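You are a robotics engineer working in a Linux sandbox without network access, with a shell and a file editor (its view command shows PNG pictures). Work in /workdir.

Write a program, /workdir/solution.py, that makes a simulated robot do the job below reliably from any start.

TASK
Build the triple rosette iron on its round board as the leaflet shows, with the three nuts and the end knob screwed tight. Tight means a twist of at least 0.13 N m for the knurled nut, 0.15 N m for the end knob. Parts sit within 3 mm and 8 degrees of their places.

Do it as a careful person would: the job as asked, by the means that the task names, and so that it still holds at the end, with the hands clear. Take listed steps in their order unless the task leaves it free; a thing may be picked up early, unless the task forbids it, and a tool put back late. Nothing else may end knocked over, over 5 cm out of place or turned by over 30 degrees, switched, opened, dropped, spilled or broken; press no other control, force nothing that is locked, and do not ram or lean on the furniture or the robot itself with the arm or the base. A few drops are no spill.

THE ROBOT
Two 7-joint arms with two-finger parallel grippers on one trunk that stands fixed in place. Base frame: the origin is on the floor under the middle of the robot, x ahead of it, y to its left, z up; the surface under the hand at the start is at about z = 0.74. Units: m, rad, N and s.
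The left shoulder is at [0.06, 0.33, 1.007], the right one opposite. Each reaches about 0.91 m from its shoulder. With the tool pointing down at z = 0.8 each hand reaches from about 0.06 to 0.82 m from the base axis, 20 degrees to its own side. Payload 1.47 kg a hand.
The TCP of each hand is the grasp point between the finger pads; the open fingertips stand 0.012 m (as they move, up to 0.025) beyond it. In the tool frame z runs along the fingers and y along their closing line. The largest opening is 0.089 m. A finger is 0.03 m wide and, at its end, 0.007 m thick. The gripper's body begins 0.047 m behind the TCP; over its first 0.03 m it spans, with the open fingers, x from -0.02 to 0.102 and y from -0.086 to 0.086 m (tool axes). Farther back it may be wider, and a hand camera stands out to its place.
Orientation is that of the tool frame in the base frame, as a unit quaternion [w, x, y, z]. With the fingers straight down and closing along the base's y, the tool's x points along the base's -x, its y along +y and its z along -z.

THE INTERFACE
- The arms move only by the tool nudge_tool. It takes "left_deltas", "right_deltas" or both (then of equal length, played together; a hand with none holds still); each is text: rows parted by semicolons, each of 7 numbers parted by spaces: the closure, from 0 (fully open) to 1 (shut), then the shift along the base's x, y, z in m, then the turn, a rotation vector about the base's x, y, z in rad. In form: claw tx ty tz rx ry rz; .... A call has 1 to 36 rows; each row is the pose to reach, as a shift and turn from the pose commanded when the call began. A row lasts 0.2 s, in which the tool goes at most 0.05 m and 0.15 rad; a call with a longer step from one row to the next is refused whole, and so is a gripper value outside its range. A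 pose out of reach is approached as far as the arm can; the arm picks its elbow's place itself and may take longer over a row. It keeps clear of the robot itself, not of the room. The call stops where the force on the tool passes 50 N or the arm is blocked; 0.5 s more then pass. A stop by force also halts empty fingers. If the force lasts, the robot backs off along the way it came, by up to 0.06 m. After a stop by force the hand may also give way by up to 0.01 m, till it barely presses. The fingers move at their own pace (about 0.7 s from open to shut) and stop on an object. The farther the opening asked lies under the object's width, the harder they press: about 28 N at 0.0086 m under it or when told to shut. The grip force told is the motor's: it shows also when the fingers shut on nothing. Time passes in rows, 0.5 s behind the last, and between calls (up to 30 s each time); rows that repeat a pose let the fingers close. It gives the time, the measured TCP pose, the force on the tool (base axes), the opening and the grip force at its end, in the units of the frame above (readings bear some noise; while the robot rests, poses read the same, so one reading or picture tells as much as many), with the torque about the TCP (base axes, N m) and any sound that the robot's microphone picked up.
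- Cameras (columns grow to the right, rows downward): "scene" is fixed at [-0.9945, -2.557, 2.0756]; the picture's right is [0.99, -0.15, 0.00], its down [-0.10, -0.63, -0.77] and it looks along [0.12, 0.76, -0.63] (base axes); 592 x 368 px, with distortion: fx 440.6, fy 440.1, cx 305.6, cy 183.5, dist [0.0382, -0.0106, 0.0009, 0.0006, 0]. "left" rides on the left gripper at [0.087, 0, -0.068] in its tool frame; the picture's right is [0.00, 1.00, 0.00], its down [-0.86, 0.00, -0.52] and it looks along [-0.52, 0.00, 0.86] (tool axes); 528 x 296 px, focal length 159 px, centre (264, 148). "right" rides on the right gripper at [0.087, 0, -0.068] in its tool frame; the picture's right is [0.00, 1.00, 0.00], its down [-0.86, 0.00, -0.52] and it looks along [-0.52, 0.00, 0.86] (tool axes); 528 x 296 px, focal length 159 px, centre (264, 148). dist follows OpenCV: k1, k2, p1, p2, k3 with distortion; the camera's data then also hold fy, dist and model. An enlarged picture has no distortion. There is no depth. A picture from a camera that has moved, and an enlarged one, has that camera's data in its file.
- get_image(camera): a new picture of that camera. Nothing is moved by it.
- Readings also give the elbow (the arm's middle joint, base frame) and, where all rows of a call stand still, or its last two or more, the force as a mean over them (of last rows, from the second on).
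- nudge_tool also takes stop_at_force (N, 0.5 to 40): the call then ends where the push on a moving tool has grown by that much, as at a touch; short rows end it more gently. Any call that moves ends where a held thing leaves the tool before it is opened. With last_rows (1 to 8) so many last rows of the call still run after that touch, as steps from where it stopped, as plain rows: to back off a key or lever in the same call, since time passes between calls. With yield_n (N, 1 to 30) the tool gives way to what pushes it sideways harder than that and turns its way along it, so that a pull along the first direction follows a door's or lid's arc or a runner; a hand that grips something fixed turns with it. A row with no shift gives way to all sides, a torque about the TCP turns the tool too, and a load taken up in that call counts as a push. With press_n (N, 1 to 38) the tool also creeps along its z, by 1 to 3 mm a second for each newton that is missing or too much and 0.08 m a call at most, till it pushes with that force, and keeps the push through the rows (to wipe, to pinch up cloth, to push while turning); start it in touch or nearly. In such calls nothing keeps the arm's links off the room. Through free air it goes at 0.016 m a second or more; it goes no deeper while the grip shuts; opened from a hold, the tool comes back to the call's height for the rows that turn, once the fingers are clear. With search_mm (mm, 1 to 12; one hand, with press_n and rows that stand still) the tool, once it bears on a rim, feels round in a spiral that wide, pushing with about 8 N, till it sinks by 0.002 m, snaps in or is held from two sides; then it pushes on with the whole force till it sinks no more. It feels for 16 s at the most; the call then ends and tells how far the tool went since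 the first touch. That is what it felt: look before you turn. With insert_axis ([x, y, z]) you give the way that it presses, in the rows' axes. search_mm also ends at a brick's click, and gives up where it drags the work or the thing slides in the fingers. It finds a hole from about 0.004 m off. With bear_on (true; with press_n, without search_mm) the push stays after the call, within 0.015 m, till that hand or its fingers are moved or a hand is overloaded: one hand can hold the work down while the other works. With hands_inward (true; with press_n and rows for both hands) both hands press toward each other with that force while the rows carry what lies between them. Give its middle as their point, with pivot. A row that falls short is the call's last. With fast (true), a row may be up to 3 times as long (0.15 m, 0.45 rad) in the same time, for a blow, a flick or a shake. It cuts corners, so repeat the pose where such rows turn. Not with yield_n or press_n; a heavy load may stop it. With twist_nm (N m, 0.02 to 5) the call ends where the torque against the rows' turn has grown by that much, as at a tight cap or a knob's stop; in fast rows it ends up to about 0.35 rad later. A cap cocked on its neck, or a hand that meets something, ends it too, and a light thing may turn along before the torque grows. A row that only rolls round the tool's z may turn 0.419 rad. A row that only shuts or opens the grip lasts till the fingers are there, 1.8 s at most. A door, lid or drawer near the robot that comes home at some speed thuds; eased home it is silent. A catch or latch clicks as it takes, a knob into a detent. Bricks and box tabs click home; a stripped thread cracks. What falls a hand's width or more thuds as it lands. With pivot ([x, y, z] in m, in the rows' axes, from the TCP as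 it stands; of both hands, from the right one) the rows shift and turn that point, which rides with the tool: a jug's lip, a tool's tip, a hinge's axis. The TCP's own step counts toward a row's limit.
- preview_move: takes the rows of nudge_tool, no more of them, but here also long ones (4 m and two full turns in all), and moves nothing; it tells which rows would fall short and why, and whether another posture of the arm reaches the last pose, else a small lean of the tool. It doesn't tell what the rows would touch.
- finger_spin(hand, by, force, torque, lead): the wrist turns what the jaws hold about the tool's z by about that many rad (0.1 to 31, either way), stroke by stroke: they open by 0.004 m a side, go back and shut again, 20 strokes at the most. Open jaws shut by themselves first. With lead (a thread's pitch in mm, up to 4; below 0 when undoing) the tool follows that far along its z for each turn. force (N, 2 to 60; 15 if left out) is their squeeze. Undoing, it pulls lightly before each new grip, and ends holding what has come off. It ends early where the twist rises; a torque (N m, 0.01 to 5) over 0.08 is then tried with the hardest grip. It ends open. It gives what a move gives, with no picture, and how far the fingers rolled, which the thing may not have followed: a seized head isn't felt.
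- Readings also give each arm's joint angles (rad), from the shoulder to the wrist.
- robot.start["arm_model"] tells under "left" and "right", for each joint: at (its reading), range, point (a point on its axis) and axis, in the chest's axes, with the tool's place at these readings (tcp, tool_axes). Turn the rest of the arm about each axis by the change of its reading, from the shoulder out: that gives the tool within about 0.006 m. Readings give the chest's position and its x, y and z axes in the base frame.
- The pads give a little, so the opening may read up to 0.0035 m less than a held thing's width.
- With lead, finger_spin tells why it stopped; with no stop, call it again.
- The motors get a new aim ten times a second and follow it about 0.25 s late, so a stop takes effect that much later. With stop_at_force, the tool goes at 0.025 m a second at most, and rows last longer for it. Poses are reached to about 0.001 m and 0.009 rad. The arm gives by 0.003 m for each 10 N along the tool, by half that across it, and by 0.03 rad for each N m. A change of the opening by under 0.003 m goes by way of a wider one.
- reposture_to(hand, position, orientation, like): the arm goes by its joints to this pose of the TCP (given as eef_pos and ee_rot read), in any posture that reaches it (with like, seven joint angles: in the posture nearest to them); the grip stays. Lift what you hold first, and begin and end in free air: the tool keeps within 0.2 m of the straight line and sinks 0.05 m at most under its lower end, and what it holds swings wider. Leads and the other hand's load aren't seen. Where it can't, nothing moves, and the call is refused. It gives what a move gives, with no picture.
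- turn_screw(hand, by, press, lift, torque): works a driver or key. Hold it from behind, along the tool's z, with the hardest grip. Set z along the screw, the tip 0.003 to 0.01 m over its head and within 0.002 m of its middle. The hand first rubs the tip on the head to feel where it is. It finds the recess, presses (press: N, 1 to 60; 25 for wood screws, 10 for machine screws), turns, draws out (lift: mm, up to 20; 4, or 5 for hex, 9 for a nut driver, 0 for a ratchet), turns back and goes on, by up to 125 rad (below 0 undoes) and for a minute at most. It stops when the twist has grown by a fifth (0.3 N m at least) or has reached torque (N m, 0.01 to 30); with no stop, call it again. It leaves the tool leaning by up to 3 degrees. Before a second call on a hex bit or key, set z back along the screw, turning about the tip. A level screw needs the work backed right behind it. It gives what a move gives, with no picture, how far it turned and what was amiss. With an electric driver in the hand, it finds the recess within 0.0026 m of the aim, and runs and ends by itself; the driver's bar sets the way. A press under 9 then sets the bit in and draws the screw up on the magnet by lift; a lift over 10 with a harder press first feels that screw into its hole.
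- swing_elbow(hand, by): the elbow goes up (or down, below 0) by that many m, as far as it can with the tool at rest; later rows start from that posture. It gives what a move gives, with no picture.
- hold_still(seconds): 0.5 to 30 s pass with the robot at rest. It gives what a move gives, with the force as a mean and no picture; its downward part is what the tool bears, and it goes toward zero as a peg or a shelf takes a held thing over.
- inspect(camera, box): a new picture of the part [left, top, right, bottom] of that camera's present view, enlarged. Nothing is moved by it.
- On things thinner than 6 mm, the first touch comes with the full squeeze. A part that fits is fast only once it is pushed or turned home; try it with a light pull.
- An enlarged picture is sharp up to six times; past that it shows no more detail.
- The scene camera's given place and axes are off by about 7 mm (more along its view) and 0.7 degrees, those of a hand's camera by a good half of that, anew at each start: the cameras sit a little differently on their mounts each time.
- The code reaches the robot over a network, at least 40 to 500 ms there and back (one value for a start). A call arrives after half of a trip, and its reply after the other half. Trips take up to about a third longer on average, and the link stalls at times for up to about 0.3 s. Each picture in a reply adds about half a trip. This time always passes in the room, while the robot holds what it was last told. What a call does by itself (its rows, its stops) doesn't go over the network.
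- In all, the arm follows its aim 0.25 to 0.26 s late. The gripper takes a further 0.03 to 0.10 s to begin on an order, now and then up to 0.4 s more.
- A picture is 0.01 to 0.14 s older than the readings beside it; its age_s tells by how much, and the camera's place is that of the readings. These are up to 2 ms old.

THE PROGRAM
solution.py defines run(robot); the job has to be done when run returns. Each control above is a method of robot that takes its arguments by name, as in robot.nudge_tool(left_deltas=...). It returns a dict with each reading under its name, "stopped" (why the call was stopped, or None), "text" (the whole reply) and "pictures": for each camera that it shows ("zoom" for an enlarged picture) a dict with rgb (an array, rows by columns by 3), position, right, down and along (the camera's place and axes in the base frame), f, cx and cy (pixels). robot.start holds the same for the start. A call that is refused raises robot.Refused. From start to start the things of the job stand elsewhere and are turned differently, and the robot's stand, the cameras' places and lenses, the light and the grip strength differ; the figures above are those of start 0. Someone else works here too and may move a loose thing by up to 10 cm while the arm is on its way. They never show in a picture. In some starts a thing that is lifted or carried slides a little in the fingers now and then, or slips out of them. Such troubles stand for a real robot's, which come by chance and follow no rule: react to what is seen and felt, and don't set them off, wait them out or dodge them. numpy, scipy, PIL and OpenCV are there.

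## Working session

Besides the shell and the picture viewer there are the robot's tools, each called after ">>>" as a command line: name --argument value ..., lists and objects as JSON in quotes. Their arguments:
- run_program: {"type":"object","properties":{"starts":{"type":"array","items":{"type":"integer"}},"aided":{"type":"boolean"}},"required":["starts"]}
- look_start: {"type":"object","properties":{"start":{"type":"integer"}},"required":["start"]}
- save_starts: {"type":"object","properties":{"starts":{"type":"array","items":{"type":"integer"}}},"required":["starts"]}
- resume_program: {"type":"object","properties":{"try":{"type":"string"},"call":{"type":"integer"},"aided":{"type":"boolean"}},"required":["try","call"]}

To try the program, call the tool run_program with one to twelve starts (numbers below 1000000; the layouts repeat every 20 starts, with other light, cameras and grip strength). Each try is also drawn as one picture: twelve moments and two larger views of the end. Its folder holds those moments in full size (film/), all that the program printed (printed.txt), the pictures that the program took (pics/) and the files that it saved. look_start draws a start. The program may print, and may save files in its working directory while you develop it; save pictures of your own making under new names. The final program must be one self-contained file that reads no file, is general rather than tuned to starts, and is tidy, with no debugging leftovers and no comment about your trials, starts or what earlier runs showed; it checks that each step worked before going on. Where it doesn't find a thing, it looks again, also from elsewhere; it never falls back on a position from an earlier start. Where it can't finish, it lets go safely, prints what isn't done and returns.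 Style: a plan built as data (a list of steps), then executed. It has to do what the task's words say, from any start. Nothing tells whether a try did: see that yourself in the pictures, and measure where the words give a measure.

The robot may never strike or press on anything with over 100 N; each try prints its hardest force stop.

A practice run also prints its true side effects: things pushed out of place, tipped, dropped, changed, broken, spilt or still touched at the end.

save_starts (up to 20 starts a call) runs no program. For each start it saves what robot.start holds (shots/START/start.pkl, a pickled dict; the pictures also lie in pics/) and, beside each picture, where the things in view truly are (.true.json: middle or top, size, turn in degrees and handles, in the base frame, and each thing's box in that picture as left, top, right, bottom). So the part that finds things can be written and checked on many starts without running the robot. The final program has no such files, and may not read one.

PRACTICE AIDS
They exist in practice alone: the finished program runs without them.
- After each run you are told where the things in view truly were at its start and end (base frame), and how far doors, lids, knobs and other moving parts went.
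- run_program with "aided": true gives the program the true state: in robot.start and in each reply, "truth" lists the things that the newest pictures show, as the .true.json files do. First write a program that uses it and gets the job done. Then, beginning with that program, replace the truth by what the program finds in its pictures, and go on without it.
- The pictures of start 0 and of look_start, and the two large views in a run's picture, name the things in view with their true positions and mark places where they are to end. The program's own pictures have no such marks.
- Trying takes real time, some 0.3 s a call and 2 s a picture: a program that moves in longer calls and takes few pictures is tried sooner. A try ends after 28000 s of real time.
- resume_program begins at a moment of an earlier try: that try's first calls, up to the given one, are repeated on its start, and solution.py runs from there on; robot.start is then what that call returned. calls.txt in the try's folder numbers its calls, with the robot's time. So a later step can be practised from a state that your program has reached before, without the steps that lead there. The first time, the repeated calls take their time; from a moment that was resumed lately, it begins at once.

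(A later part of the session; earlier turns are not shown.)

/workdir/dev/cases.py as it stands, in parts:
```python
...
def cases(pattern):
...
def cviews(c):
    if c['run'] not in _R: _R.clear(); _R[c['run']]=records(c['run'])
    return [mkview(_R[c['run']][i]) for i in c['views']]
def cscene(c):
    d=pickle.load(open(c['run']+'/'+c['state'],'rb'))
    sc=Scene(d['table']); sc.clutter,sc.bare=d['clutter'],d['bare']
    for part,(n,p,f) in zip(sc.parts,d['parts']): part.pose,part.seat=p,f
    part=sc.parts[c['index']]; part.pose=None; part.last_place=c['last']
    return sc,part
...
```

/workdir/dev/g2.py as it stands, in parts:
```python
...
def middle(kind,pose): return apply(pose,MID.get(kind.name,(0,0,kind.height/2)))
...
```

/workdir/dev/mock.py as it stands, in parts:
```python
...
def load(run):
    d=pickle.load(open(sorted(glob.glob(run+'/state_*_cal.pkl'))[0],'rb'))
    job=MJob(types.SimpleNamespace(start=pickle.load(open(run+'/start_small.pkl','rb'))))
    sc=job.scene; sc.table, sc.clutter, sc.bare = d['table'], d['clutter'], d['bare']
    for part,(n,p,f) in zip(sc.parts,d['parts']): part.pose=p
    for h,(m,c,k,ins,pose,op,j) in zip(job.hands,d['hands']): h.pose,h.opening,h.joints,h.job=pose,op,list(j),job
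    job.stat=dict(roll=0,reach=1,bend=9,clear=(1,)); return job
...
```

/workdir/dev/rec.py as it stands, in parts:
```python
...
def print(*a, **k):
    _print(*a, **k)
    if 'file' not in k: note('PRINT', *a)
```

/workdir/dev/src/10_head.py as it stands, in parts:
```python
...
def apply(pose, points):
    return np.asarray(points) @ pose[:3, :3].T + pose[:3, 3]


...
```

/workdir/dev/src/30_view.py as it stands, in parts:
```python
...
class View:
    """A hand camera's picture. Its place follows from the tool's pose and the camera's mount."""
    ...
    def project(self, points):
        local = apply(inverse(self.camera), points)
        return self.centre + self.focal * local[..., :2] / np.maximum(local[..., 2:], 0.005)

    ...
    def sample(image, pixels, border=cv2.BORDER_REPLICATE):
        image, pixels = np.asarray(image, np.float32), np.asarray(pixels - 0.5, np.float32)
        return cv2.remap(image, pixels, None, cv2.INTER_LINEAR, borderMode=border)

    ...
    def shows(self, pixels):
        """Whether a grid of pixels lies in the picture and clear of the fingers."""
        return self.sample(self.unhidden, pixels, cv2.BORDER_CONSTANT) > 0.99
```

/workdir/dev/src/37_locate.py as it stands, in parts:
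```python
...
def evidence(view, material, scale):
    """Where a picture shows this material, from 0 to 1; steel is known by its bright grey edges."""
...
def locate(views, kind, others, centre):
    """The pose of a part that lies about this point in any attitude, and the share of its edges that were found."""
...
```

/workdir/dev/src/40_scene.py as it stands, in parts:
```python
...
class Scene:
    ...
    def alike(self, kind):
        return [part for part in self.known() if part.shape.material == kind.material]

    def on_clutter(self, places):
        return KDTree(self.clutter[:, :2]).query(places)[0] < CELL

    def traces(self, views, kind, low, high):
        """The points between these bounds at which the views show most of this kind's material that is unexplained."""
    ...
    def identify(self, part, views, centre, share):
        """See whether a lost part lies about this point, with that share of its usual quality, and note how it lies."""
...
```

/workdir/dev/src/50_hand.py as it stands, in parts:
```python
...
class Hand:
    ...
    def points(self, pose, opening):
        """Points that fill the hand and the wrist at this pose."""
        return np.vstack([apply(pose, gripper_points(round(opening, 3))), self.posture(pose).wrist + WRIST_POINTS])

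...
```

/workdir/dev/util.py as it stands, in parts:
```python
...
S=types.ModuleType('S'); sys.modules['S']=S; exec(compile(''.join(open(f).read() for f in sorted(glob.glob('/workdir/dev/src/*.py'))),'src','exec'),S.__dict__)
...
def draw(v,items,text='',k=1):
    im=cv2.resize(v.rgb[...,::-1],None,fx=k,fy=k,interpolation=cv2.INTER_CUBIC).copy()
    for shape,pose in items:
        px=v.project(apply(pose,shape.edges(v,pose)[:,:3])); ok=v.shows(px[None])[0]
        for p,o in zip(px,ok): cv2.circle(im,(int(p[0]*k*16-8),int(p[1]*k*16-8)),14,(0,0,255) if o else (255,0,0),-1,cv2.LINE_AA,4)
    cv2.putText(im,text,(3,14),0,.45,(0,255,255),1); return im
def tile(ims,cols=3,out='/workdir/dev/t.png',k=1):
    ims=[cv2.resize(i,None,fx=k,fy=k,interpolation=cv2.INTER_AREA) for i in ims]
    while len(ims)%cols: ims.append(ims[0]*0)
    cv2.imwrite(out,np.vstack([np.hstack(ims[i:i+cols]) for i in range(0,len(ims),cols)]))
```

```bash
cd /workdir/dev; cat g2.py; echo ----; cat w2.py; echo ----; cat w3.py; echo ---; cat m4.py; echo ---; cat sum4.py; echo ---; cat final.py; echo ---; cat ed.py
```

```text
from cases import *
import time
MID={'heart mould':(-0.003,0,.019)}
def middle(kind,pose): return apply(pose,MID.get(kind.name,(0,0,kind.height/2)))
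if __name__=='__main__':
  ims=[]
  for k,c in enumerate(cases('032*')):
    if len(sys.argv)>1 and str(k) not in sys.argv[1:]: continue
    sc,part=cscene(c); V=cviews(c); kind=part.shape; t=np.array(c['truth']['centre']); out=[]
    others=[p for p in sc.known() if p.shape.material==kind.material]
    for views in (V[:3],V[3:]):
        t0=time.time(); pose,q=locate(views,kind,others,t+(0.004,-0.003,0.004) if kind is not STEM else t-(0,0,.06))
        out.append(f"q {q:.2f} tilt {np.degrees(np.arccos(pose[2,2])):4.0f} off {(1000*(middle(kind,pose)-t)).round(1)} {time.time()-t0:.1f}s")
    print(k,c['name'],c['truth']['tilt'],*out,sep='\t',flush=True)
    ims+=[draw(v,[(kind,pose)],f'{k} {q:.2f}')[:,80:448] for v in V[3:]]
  if len(ims)<25: tile(ims,3)
----
"""kinematic test of standing fallen parts up"""
from mock import *
runs=sorted(glob.glob('../runs/02[23]_*'))
def fit_upto(job,n):
    used=[]
    for step in make_plan()[2:2+n]:
        pl=step.arguments[0]; part=[p for p in job.scene.parts if p.shape is pl.shape and p.seat is None][0]
        part.seat=pl.seat; part.pose=job.board.pose@pl.seat
def find_again(s,part):
    k=part.shape.kind; h=s.last
    if h.sweep:
        R=h.sweep[-1]@inverse(h.pose); M=s.origin@R@part.shape.rest; z=M[:3,2]; t=np.arccos(z[2])
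        rest=max(r for r in (0,*k.rests) if r<t)
        part.shape=k.tilted(rest) if rest else k; part.pose=upright(*part.last_place,np.arctan2(z[1],z[0])); s.seq+='T%.1f '%rest
    else: part.pose=s.spot; s.seq+='M '
    for hand in s.hands: s.rise(hand,0.22)
MJob.find_again=find_again
pk=MJob.pick
def pick(s,part,hand,g): s.last=g; s.origin=part.pose.copy(); pk(s,part,hand,g); s.seq+=hand.side[0]+'F'*(g.width!=part.shape.width)
MJob.pick=pick
sf=MJob.set_aside
def set_aside(s,h,w): p=h.held; sf(s,h,w); s.spot=p.pose
MJob.set_aside=set_aside
seed=int(sys.argv[1]); res=[]
for i in range(20):
  for rep in range(int(sys.argv[2])):
    rng=np.random.default_rng(seed*1000+i*20+rep); job=load(runs[i]); sc=job.scene; job.seq=''; job.stepname=''; LOG.clear(); t=time.time()
    kind=rng.choice([NUT,NUT,NUT,NUT,KNOB,GRIP]); n={NUT:4+rng.integers(3),GRIP:8,KNOB:9}[kind]; fit_upto(job,n)
    part=[p for p in sc.parts if p.shape is kind and p.seat is None][0]
    tilt=rng.choice((0,)*(kind is NUT)+kind.rests); part.shape=kind.tilted(tilt) if tilt else kind; p0=part.pose[:2,3].copy()
    while True:
        xy=p0+(job.board.pose[:2,3]-p0)*rng.uniform(0,0.7)+rng.normal(0,0.06,2)
        part.pose=upright(*xy,sc.table,rng.uniform(0,7))
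        room=sc.columns(part.pose[None,:3,3],[part])[0].min(initial=1)-part.shape.radius
        if room>0 and cdist(xy[None],sc.bare).min()<0.04:
            if tilt==np.pi/2 and rng.random()<0.6:
                q=part.pose
                for _ in range(100):
                    n_=q@upright(0,0.002)
                    if sc.columns(apply(n_,part.shape.hull),[part])[0].min(initial=1)<0 or cdist(n_[None,:2,3],sc.bare).min()>0.04: break
                    q=n_
                part.pose=q; xy=q[:2,3]; room=sc.columns(q[None,:3,3],[part])[0].min(initial=1)-part.shape.radius
            break
    for hand in job.hands: job.rise(hand,0.3)
    job.mishaps=[]; r='ok'
    try:
        job.restore()
        if not (job.taking(part,make_plan()[2+n].arguments[0]) or job.taking(part)): r='FAIL not takeable'
    except (GaveUp,Trouble) as e: r='FAIL '+str(e)
    res.append(r=='ok')
    if r!='ok' or len(sys.argv)>3 or time.time()-t>15: print(i,rep,kind.name,round(tilt,2),xy,'room %.3f'%room,'dboard %.3f'%apart(part.pose,job.board.pose),job.seq,r,'cpu %.0f'%(time.time()-t),flush=True)
print(np.mean(res),len(res))
----
"""false sightings in recorded surveys"""
from util import *
import pickle
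for run in sorted(glob.glob(sys.argv[1])):
    R=records(run); V=[mkview(d) for d in R[:14 if R[13]['pose'][2,3]>1.06 and R[13]['pose'][1,3]<-0.6 else 12]]
    s=int(run.split('start')[1]); T=[t for t in truth(s) if t['name'] in NAMES]; b=np.array([t for t in T if t['name']=='rosette board'][0]['centre'][:2]); out=[]
    for shape in (NUT,GUARD,GRIP,KNOB):
        good={}; bad=[]
        for v in V:
            for q,p in sightings(v,shape,0.74,lambda s,p:np.linalg.norm(p[:2,3]-b)<KIT_RANGE):
                d=[(np.linalg.norm(p[:2,3]-t['centre'][:2]),tuple(t['centre'])) for t in T if NAMES[t['name']] is shape]
                if min(d)[0]<0.03: good.setdefault(min(d)[1],[]).append((q,min(d)[0]))
                else: bad.append((round(q,2),*p[:2,3].round(2).tolist()))
        out.append('%s %s err%.0f %s'%(shape.name[-4:],[round(max(g)[0],2) for g in good.values()],1000*max(e for g in good.values() for q,e in g),max(bad) if bad else ''))
    print(run[-12:],' | '.join(out).replace('np.float64',''),flush=True)
---

def _tilt(part, hand):
    name = {'nut': 'knurl', 'end knob': 'end k'}.get(part.shape.name, part.shape.name[:5])
    ts = [t for t in _CALLS[2] if t['name'][:5] == name and np.hypot(*(t['centre'][:2] - part.pose[:2, 3])) < 0.03]
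    return [(t['tilt'], t['centre']) for t in ts]
_find = Bench.find_again
def _found(self, part):
    _find(self, part)
    note('CHECK', part.shape.name, round(np.degrees(part.shape.tilt)), _tilt(part, None))
Bench.find_again = _found
def _drop(job, part, rng):
    _, hand, grip = job.taking(part)
    job.pick(part, hand, grip)
    hand.move(shifted(hand.pose, z=rng.choice([0.04, 0.06])) @ make_pose(rotvec=(0, rng.uniform(0.2, 0.6), 0)))
    hand.release(); part.lose()
def run(robot):
    robot, job = _begin(robot)
    for step in make_plan()[:6]: job.carry_out(step)
    _dump(job, 'cal', 6)
    P = list(job.scene.parts); rng = np.random.default_rng(int(abs(job.board.pose[0, 3]) * 1e6))
    for k in (7, 6, 5, 10, 9, 7, 6, 10, 8):
        part = P[k]
        if part not in job.scene.parts: continue
        note('CASE', part.shape.name)
        try:
            job.mishaps = []
            _drop(job, part, rng)
        except Moved as e: note('TROUBLE knock', e); e.part.lose()
        except (Trouble, TypeError) as e:
            note('TROUBLE knock', e)
            for h in job.hands:
                if h.held: note('ABORT'); job.leave(); part.lose()
        try: job.carry_out(Step('restore', lambda job: None))
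        except GaveUp as e:
            note('GAVEUP', e); job.leave(); job.scene.parts.remove(part)
            if part.pose is not None: job.scene.clutter = np.vstack([job.scene.clutter, part.columns()])
    job.leave()
---
import sys,re,glob
for f in sorted(glob.glob('/workdir/runs/%s*/log.txt'%sys.argv[1])):
    out=[]; last=''
    for l in open(f):
        n,r=re.match(r'\[(\d+) \d+s\] (.*)',l).groups() if l[0]=='[' else ('','')
        w=r.split()
        if r.startswith('CASE'): s='\n %s %s:'%(n,r[5:])
        elif r.startswith('CHECK'): m=re.search(r' (\d+) \[(?:\((\d+))?',r); s='@%s/%s'%m.groups()
        elif r.startswith('grasp'): s='%s%s'%(w[-4][0],w[-2])
        elif r.startswith('tip '): s='T'+w[1]
        elif r.startswith('set aside'): s='M'
        elif re.match('TROUBLE|LOST|GAVEUP|UNWIND|ABORT',r): s='{%s %s}'%(n,r.replace('TROUBLE ','').replace('restore: ','')[:48])
        else: continue
        if s!=last: out.append(s)
        last=s
    print('==',f.split('/')[-2],' '.join(out))
---
"""src without the dev notes -> solution.py"""
import glob,re
src=''.join(open(f).read() for f in sorted(glob.glob('/workdir/dev/src/*.py')))
src=''.join(l for l in src.splitlines(True) if not re.match(r'\s*note\(',l))
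assert 'note(' not in src and '_truth' not in src and '.index' not in src
src=re.sub(r'\n+(# -{20,})',r'\n\n\n\1',src)
open('/workdir/solution.py','w').write(src); compile(src,'s','exec')
print(len(src.splitlines()),'lines; longest',max(map(len,src.splitlines())))
---
def edit(p,*pairs):
    p='/workdir/dev/src/'+p; s=open(p).read()
    for a,b in pairs:
        assert s.count(a)==1,(p,a,s.count(a)); s=s.replace(a,b)
    open(p,'w').write(s)
def between(p,a,b,new):
    p='/workdir/dev/src/'+p; s=open(p).read(); assert s.count(a)==1,(a,s.count(a)); i=s.index(a); j=s.index(b,i+1) if b else len(s)
    open(p,'w').write(s[:i]+new+s[j:])
```

```bash
cd /workdir/dev; cat > g4.py <<'E'
"""traces + identify on recorded drop cases"""
from cases import *
import time
from g2 import middle
LOG=[]
S.note=lambda *a: LOG.append(a)
View.index=0
for k,c in enumerate(cases('032*')):
    if len(sys.argv)>1 and str(k) not in sys.argv[1:]: continue
    sc,part=cscene(c); V=cviews(c); kind=part.shape; t=np.array(c['truth']['centre']); out=[]
    last=part.last_place[:2]; t0=time.time(); LOG.clear()
    tr=list(sc.traces(V[:3],kind,(*last-0.2,sc.table),(*last+0.2,sc.table+0.2))); t1=time.time()-t0
    for centre in tr:
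        d=np.linalg.norm(centre-t)
        ok=sc.identify(part,V[:3],centre,0.7); q=LOG[-1][3]
        s=f"[d{1000*d:.0f} q{q:.2f} {'Y' if ok else 'n'}"
        if ok and len(V)==6:
            cen=apply(part.pose,part.shape.points.mean(0)); part.pose=None
            if np.linalg.norm(cen-t)<0.04:
                ok2=sc.identify(part,V[3:],cen,0.85); s+=f" -> q{LOG[-1][3]:.2f} {'Y' if ok2 else 'n'} t{np.degrees(LOG[-1][4]):.0f}"
                if ok2: s+=f" {(1000*(middle(kind,part.pose@part.shape.rest)-t)).round(1)}"
            else: s+=' FALSE'
        part.pose=None
        out.append(s+']')
    print(k,c['name'],c['truth']['tilt'],*out,f'{t1:.1f}s {time.time()-t0:.0f}s',flush=True)
E
(timeout 570 python g4.py > g1a.txt 2>&1 &); timeout 570 python w3.py '../runs/02[23]_*' ; cat g1a.txt
```

```text
022_start100 nut [(0.91), (0.84), (1.0)] err5  | uard [(0.99)] err5  | grip [(0.98)] err4  | knob [(0.98)] err4 
022_start101 nut [(0.94), (0.88), (0.91)] err7  | uard [(0.93)] err6  | grip [(0.95)] err7  | knob [(0.97)] err5 
022_start102 nut [(0.98), (0.89), (0.94)] err6  | uard [(0.9)] err4  | grip [(1.0)] err3  | knob [(1.0)] err3 ((0.57), 0.54, -0.46)
022_start103 nut [(0.91), (0.81), (0.94)] err6  | uard [(0.92)] err6  | grip [(0.98)] err5  | knob [(1.0)] err6 ((0.68), 0.51, 0.22)
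022_start104 nut [(0.96), (0.94), (0.87)] err5  | uard [(0.96)] err6  | grip [(1.0)] err5  | knob [(0.98)] err6 ((0.53), 0.58, 0.31)
022_start105 nut [(0.96), (0.9), (0.89)] err3  | uard [(0.99)] err3  | grip [(0.99)] err3  | knob [(0.98)] err3 ((0.63), 0.52, 0.08)
022_start106 nut [(0.93), (0.89), (0.85)] err4 ((0.5), 0.46, -0.13) | uard [(0.97)] err3  | grip [(0.96)] err3  | knob [(0.98)] err2 ((0.69), 0.62, 0.23)
022_start107 nut [(0.96), (0.94), (1.0)] err10  | uard [(0.76)] err8 ((0.38), 0.68, -0.15) | grip [(0.98)] err9  | knob [(0.97)] err9 ((0.44), 0.48, -0.52)
022_start108 nut [(1.0), (0.93), (0.84)] err2  | uard [(0.87)] err1  | grip [(0.7)] err2  | knob [(0.97)] err2 
022_start109 nut [(0.93), (0.95), (0.96)] err5  | uard [(1.0)] err2  | grip [(0.98)] err2  | knob [(1.0)] err1 ((0.77), 0.58, 0.2)
023_start110 nut [(0.97), (0.91), (0.95)] err11  | uard [(0.91)] err8  | grip [(0.83)] err5  | knob [(0.93)] err7 ((0.7), 0.59, 0.14)
023_start111 nut [(1.0), (0.88), (0.92)] err6  | uard [(0.9)] err6  | grip [(0.99)] err5  | knob [(0.98)] err6 ((0.57), 0.53, -0.46)
023_start112 nut [(0.87), (0.79), (0.85)] err6  | uard [(0.95)] err7  | grip [(0.97)] err6  | knob [(0.98)] err6 
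023_start113 nut [(0.86), (0.92), (0.94)] err5  | uard [(0.86)] err5  | grip [(0.92)] err4  | knob [(0.97)] err3 ((0.75), 0.45, 0.17)
023_start114 nut [(0.92), (0.77), (0.86)] err6  | uard [(0.92)] err1  | grip [(0.95)] err1  | knob [(1.0)] err1 ((0.61), 0.35, 0.18)
023_start115 nut [(0.86), (0.95), (0.82)] err7  | uard [(0.87)] err7 ((0.3), 0.67, -0.19) | grip [(0.97)] err7  | knob [(0.97)] err8 
023_start116 nut [(0.95), (0.95), (0.95)] err4  | uard [(0.9)] err4  | grip [(0.84)] err3  | knob [(0.98)] err3 ((0.64), 0.56, 0.1)
023_start117 nut [(0.95), (0.93), (0.97)] err7  | uard [(0.95)] err5  | grip [(1.0)] err5  | knob [(1.0)] err5 
023_start118 nut [(0.95), (0.91), (0.89)] err3  | uard [(0.94)] err3  | grip [(0.66)] err2  | knob [(0.98)] err3 
023_start119 nut [(0.92), (0.95), (0.86)] err7 ((0.4), 0.73, -0.32) | uard [(0.96)] err5  | grip [(0.95)] err6  | knob [(1.0)] err6 ((0.62), 0.4, 0.03)
0 flower mould 32 [d4 q0.94 Y -> q0.87 Y t32 [ 0.3 -0.3 -0.2]] [d227 q0.45 n] [d194 q0.13 n] [d186 q0.17 n] 1.2s 74s
```

```bash
cd /workdir/dev; ps aux | grep python | head; sleep 240; cat g1a.txt
```

```text
agent     8795  0.0  0.0   7696  3216 ?        S    05:29   0:00 timeout 570 python g4.py
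agent     8821  0.0  0.0   4320  2588 ?        S    05:31   0:00 grep python
0 flower mould 32 [d4 q0.94 Y -> q0.87 Y t32 [ 0.3 -0.3 -0.2]] [d227 q0.45 n] [d194 q0.13 n] [d186 q0.17 n] 1.2s 74s
1 clover mould 8 [d5 q0.99 Y -> q0.95 Y t8 [0.6 0.5 0.3]] [d196 q0.44 n] [d128 q0.56 Y FALSE] [d142 q0.14 n] 0.6s 45s
2 flower mould 19 [d8 q0.98 Y -> q0.93 Y t19 [-0.1  0.  -0.2]] [d171 q0.01 n] [d56 q0.30 n] [d206 q0.28 n] 0.5s 31s
3 clover mould 12 [d5 q0.99 Y -> q0.92 Y t12 [-0.2  0.2  0.3]] [d107 q0.55 Y FALSE] [d164 q0.23 n] [d160 q0.40 n] 0.4s 38s
4 clover mould 46 [d233 q0.32 n] [d7 q0.72 Y -> q0.61 Y t46 [-0.7  0.5 -1.3]] [d218 q0.30 n] [d182 q0.13 n] 0.4s 27s
5 heart mould 0 [d6 q0.90 Y -> q0.82 Y t0 [-0.1 -0.  -0.4]] [d196 q0.40 n] [d181 q0.33 n] [d194 q0.08 n] 0.4s 31s
6 flower mould 30 [d148 q0.42 n] [d3 q0.93 Y -> q0.89 Y t30 [ 0.  -0.3 -0. ]] [d142 q0.33 n] [d202 q0.32 n] 0.2s 30s
7 clover mould 0 [d5 q0.99 Y -> q0.91 Y t0 [-0.1  0.3  0.1]] [d90 q0.50 Y FALSE] [d55 q0.55 Y FALSE] [d173 q0.31 n] 0.4s 30s
```

```bash
cd /workdir/dev; timeout 570 python g4.py $(seq 16 31) > g1b.txt 2>&1; cat g1a.txt | tail -n +9; cat g1b.txt
```

```text
8 nut 0 [d13 q0.87 Y -> q0.83 Y t0 [-0.6 -0.1 -1. ]] [d38 q0.68 Y -> q0.58 Y t22 [23.1 25.  10.8]] [d214 q0.63 Y FALSE] [d67 q0.71 Y FALSE] 0.4s 38s
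9 nut 0 [d1 q0.90 Y -> q0.88 Y t0 [-0.5 -0.4 -0.4]] [d130 q0.65 Y FALSE] [d112 q0.56 Y FALSE] [d32 q0.79 Y -> q0.71 Y t39 [22.9 13.6  9.5]] 0.3s 87s
10 nut 180 [d305 q0.93 Y FALSE] [d371 q0.53 Y FALSE] [d294 q0.65 Y FALSE] [d289 q0.79 Y FALSE] 0.2s 39s
11 heat guard 22 [d9 q0.95 Y -> q0.83 Y t159 [ -2.9   2.5 -10.7]] [d68 q0.71 Y FALSE] [d175 q0.60 Y FALSE] [d47 q0.62 Y FALSE] 0.2s 95s
16 clover mould 33 [d2 q0.94 Y -> q0.87 Y t32 [-0.5 -0.3 -0.4]] [d181 q0.11 n] [d222 q0.24 n] [d87 q0.43 n] 0.5s 52s
17 heart mould 29 [d5 q0.86 Y -> q0.78 Y t29 [-0.5  0.5  1.1]] [d230 q0.36 n] [d163 q0.17 n] [d214 q0.16 n] 0.5s 68s
18 flower mould 10 [d6 q0.99 Y -> q0.93 Y t10 [-0.1 -0.2  0.6]] [d51 q0.33 n] [d192 q0.45 n] [d185 q0.59 Y FALSE] 0.3s 58s
19 clover mould 0 [d7 q1.00 Y -> q0.90 Y t0 [-0.6 -0.3  0. ]] [d104 q0.44 n] [d71 q0.49 Y FALSE] [d52 q0.40 n] 0.7s 48s
20 heart mould 32 [d5 q0.87 Y -> q0.77 Y t32 [0.1 0.4 0.7]] [d205 q0.28 n] [d234 q0.26 n] [d195 q0.22 n] 0.3s 32s
21 flower mould 21 [d7 q0.99 n] [d182 q0.31 n] [d205 q0.26 n] [d172 q0.21 n] 0.2s 15s
22 clover mould 0 [d4 q0.99 Y -> q0.93 Y t0 [0.6 0.4 0.2]] [d106 q0.53 n] [d152 q0.30 n] [d86 q0.32 n] 0.4s 27s
23 heart mould 6 [d4 q0.90 Y -> q0.83 Y t7 [-0.   0.3  0.1]] [d160 q0.29 n] [d149 q0.17 n] [d104 q0.31 n] 0.3s 39s
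24 flower mould 139 [d197 q0.36 n] [d18 q0.85 Y -> q0.80 Y t140 [ 0.5 -0.4 -0.3]] [d189 q0.26 n] [d216 q0.35 n] 0.3s 33s
25 clover mould 0 [d5 q0.99 Y -> q0.93 Y t0 [-0.5 -0.4 -0.3]] [d96 q0.47 Y FALSE] [d217 q0.29 n] [d181 q0.58 Y FALSE] 0.2s 25s
26 heart mould 0 [d4 q0.90 Y -> q0.85 Y t0 [ 0.3 -0.3  0.3]] [d152 q0.42 n] [d164 q0.38 n] [d191 q0.40 n] 0.4s 32s
27 flower mould 9 [d4 q1.00 Y -> q0.96 Y t9 [ 0.5 -0.3  1. ]] [d215 q0.34 n] [d88 q0.39 n] [d179 q0.16 n] 0.2s 31s
28 clover mould 20 [d7 q0.99 Y -> q0.92 Y t20 [-0.2  0.1 -0.1]] [d101 q0.49 n] [d57 q0.47 Y FALSE] [d133 q0.34 n] 0.3s 27s
29 heart mould 0 [d7 q0.88 Y -> q0.77 Y t0 [-0.3 -0.2  0.3]] [d257 q0.18 n] [d215 q0.33 n] [d208 q0.31 n] 0.4s 29s
30 flower mould 27 [d22 q0.40 n] [d77 q0.35 n] [d225 q0.16 n] [d175 q0.31 n] 0.2s 17s
31 clover mould 0 [d7 q0.96 Y -> q0.94 Y t0 [0.3 0.1 0.2]] [d182 q0.49 n] [d108 q0.30 n] [d252 q0.17 n] 0.2s 23s
```

```bash
cd /workdir/dev; cat g1a.txt | tail -n +13; cat > v9.py <<'E'
from cases import *
C=cases('032*'); ims=[]
for k in map(int,sys.argv[1:]):
    c=C[k]; V=cviews(c)
    for v in (V[0],V[3],V[4]) if len(V)>3 else V:
        im=v.rgb[...,::-1].copy(); cv2.putText(im,f"{k} {c['name']} t{c['truth']['tilt']}",(3,14),0,.5,(255,0,255),2); ims.append(im)
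tile(ims,3)
E
python v9.py 9 11 21 30
```

```text
(no output)
```

View /workdir/dev/t.png

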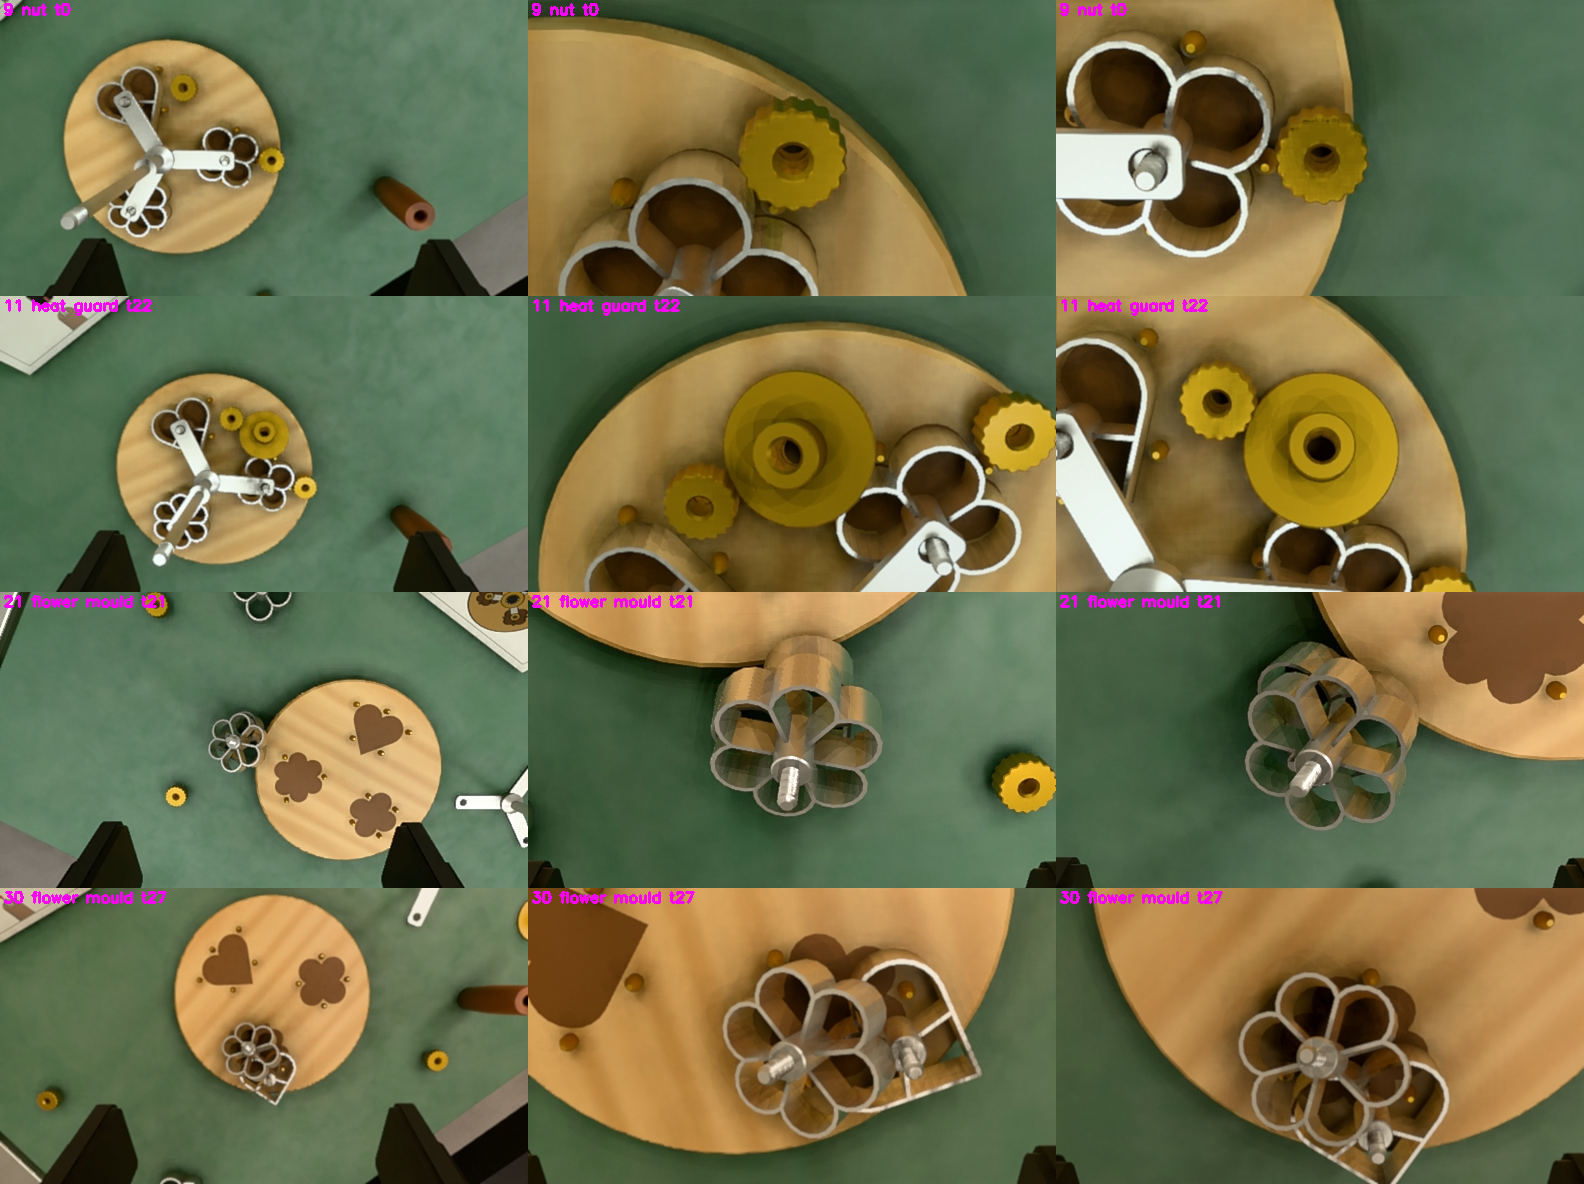

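```bash
cd /workdir/dev; cat > g4.py <<'E'
"""traces + identify on recorded drop cases; earlier drops of the same run are known"""
from cases import *
import time
from g2 import middle
LOG=[]
S.note=lambda *a: LOG.append(a)
View.index=0
C=cases('032*')
if not os.path.exists('truepose.pkl'):
    P={}
    for k,c in enumerate(C):
        sc,part=cscene(c); V=cviews(c); kind=part.shape; t=np.array(c['truth']['centre'])
        if len(V)==6: P[k]=locate(V[3:],kind,sc.alike(kind),t+(0.004,-0.003,0.004))[0]
    pickle.dump(P,open('truepose.pkl','wb'))
P=pickle.load(open('truepose.pkl','rb'))
def fill(views,kind,pose):
    if kind.hull is None: return 0
    m=kind.hull.mean(0); pts=apply(pose,m+(kind.hull-m)*0.75); out=[]
    for v in views:
        px=v.project(pts)[None]; out+=list(v.sample(evidence(v,kind.material,1),px)[v.shows(px)])
    return np.mean(out)
for k,c in enumerate(C):
    if len(sys.argv)>1 and str(k) not in sys.argv[1:]: continue
    sc,part=cscene(c); V=cviews(c); kind=part.shape; t=np.array(c['truth']['centre']); out=[]
    for j,o in enumerate(C[:k]):
        if o['run']==c['run'] and j in P:
            sc.parts[o['index']].pose=P[j]; sc.clutter=sc.clutter[np.linalg.norm(sc.clutter[:,:2]-o['truth']['centre'][:2],axis=1)>1e-6]
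    last=part.last_place[:2]; t0=time.time(); LOG.clear()
    tr=list(sc.traces(V[:3],kind,(*last-0.2,sc.table),(*last+0.2,sc.table+0.2))); t1=time.time()-t0
    for centre in tr:
        d=np.linalg.norm(centre-t)
        ok=sc.identify(part,V[:3],centre,0.7); q=LOG[-1][3]
        s=f"[d{1000*d:.0f} q{q:.2f} {'Y f%.2f'%fill(V[:3],kind,part.pose@part.shape.rest) if ok else 'n'}"
        if ok and len(V)==6:
            cen=apply(part.pose,part.shape.points.mean(0)); part.pose=None
            if np.linalg.norm(cen-t)<0.045:
                ok2=sc.identify(part,V[3:],cen,0.85); s+=f" -> q{LOG[-1][3]:.2f} {'Y' if ok2 else 'n'} t{np.degrees(LOG[-1][4]):.0f}"
                if ok2: s+=f" f{fill(V[3:],kind,part.pose@part.shape.rest):.2f} {(1000*(middle(kind,part.pose@part.shape.rest)-t)).round(1)}"
            else: s+=' FALSE'
        part.pose=None
        out.append(s+']')
    print(k,c['name'],c['truth']['tilt'],*out,f'{t1:.1f}s {time.time()-t0:.0f}s',flush=True)
E
timeout 570 python g4.py 99; (timeout 400 python g4.py 12 13 14 15 > g1a.txt 2>&1 &) ; timeout 300 python g4.py 8 9 10 11 21 30; cat g1a.txt
```

```text
8 nut 0 [d13 q0.87 Y f0.81 -> q0.83 Y t0 f1.00 [-0.6 -0.1 -1. ]] [d38 q0.68 Y f0.71 -> q0.58 Y t22 f0.87 [23.1 25.  10.8]] [d214 q0.63 Y f0.76 FALSE] [d67 q0.71 Y f0.67 FALSE] 0.4s 83s
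9 nut 0 [d1 q0.90 Y f1.00 -> q0.88 Y t0 f1.00 [-0.5 -0.4 -0.4]] [d130 q0.65 Y f0.95 FALSE] [d112 q0.56 Y f0.64 FALSE] [d32 q0.79 Y f0.48 -> q0.71 Y t39 f0.69 [22.9 13.6  9.5]] 0.4s 92s
10 nut 180 [d371 q0.53 Y f0.47 FALSE] [d289 q0.79 Y f0.60 FALSE] [d290 q0.72 Y f0.94 FALSE] [d260 q0.73 Y f0.69 FALSE] 0.3s 23s
11 heat guard 22 [d9 q0.95 Y f1.00 -> q0.89 Y t21 f1.00 [ 0.3  0.  -0.4]] [d71 q0.62 Y f0.19 FALSE] [d175 q0.60 Y f0.42 FALSE] [d48 q0.68 Y f0.26 -> q0.32 n t112] 0.3s 53s
21 flower mould 21 [d21 q0.99 Y f0.00 -> q0.88 Y t21 f0.00 [-0.   0.1  0.3]] [d182 q0.31 n] [d205 q0.26 n] [d172 q0.21 n] 0.4s 24s
30 flower mould 27 [d11 q0.98 Y f0.00 -> q0.93 Y t26 f0.00 [ 0.1  0.  -0.2]] [d225 q0.16 n] [d175 q0.31 n] [d171 q0.24 n] 0.3s 23s
12 wooden grip 109 [d27 q0.89 Y f0.78 -> q0.93 Y t71 f0.79 [-0.4  0.1  0.4]] [d28 q0.89 Y f0.78 -> q0.93 Y t71 f0.79 [-0.4  0.1  0.4]] [d171 q0.68 n] [d70 q0.58 Y f0.20 FALSE] 0.3s 48s
13 end knob 90 [d3 q0.72 Y f0.53 -> q0.83 Y t76 f0.49 [3.2 2.5 0.8]] [d174 q0.46 n] [d217 q0.93 Y f1.00 FALSE] [d201 q0.94 Y f1.00 FALSE] 0.3s 40s
14 clover mould 0 [d4 q0.99 Y f0.00 -> q0.92 Y t0 f0.00 [-0.2  0.4 -0.3]] [d180 q0.35 n] [d175 q0.33 n] [d187 q0.29 n] 0.7s 55s
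15 flower mould 37 [d2 q0.85 Y f0.00 -> q0.79 Y t37 f0.00 [-0.1  0.3  0.4]] [d247 q0.21 n] [d223 q0.17 n] [d215 q0.12 n] 0.2s 42s
```

```bash
cd /workdir/dev; cat > g5.py <<'E'
"""show candidates"""
from cases import *
LOG=[]
S.note=lambda *a: LOG.append(a)
View.index=0
C=cases('032*'); P=pickle.load(open('truepose.pkl','rb')); ims=[]
for k in map(int,sys.argv[1:]):
    c=C[k]; sc,part=cscene(c); V=cviews(c); kind=part.shape; t=np.array(c['truth']['centre']); out=[]
    for j,o in enumerate(C[:k]):
        if o['run']==c['run'] and j in P:
            sc.parts[o['index']].pose=P[j]; sc.clutter=sc.clutter[np.linalg.norm(sc.clutter[:,:2]-o['truth']['centre'][:2],axis=1)>1e-6]
    last=part.last_place[:2]; items=[]
    for centre in sc.traces(V[:3],kind,(*last-0.2,sc.table),(*last+0.2,sc.table+0.2)):
        pose,q=locate(V[:3],kind,sc.alike(kind),centre); items.append((kind,pose))
        m=kind.hull.mean(0); pts=apply(pose,m+(kind.hull-m)*0.75); H=[]
        for v in V[:3]:
            px=v.project(pts)[None]; H+=list(v.sample(v.channels,px)[v.shows(px)])
        r,g,b,_=np.array(H).T
        print(k,centre,round(q,2),'hue',np.percentile((g-b)/np.maximum(r-b,1),[25,50,75]),'rgb',np.median(H,0)[:3],'clutter',sc.on_clutter(pose[:2,3]))
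    ims+=[draw(v,items,str(k)) for v in V[:3]]
tile(ims,3)
E
python g5.py 9 10 13
```

```text
9 [0.487 0.033 0.768] 0.9 hue [0.784 0.788 0.791] rgb [164.627 134.113  17.614] clutter False
9 [0.607 0.085 0.772] 0.65 hue [0.573 0.585 0.61 ] rgb [62.338 40.592 10.995] clutter False
9 [ 0.399 -0.035  0.768] 0.56 hue [0.56  0.612 0.704] rgb [59.841 37.439  3.382] clutter False
9 [0.515 0.049 0.768] 0.79 hue [0.572 0.582 0.604] rgb [54.088 35.456  8.044] clutter False
10 [ 0.398 -0.039  0.76 ] 0.53 hue [0.582 0.675 0.815] rgb [47.012 33.57   2.585] clutter False
10 [0.51  0.045 0.784] 0.79 hue [0.567 0.58  0.593] rgb [54.053 35.849  8.944] clutter False
10 [0.618 0.085 0.756] 0.72 hue [0.58  0.586 0.594] rgb [56.421 35.122  4.718] clutter False
10 [0.61  0.117 0.772] 0.73 hue [0.586 0.612 0.632] rgb [80.246 57.163 17.346] clutter False
13 [0.562 0.08  0.776] 0.72 hue [0.729 0.852 1.005] rgb [33.144 28.417 13.016] clutter False
13 [0.722 0.116 0.836] 0.46 hue [1.163 1.198 1.221] rgb [192.477 195.964 176.843] clutter False
13 [0.354 0.044 0.82 ] 0.93 hue [1.136 1.27  1.436] rgb [3.979 4.894 0.609] clutter False
13 [0.39  0.04  0.868] 0.94 hue [1.101 1.346 1.513] rgb [3.937 4.914 0.63 ] clutter False
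```

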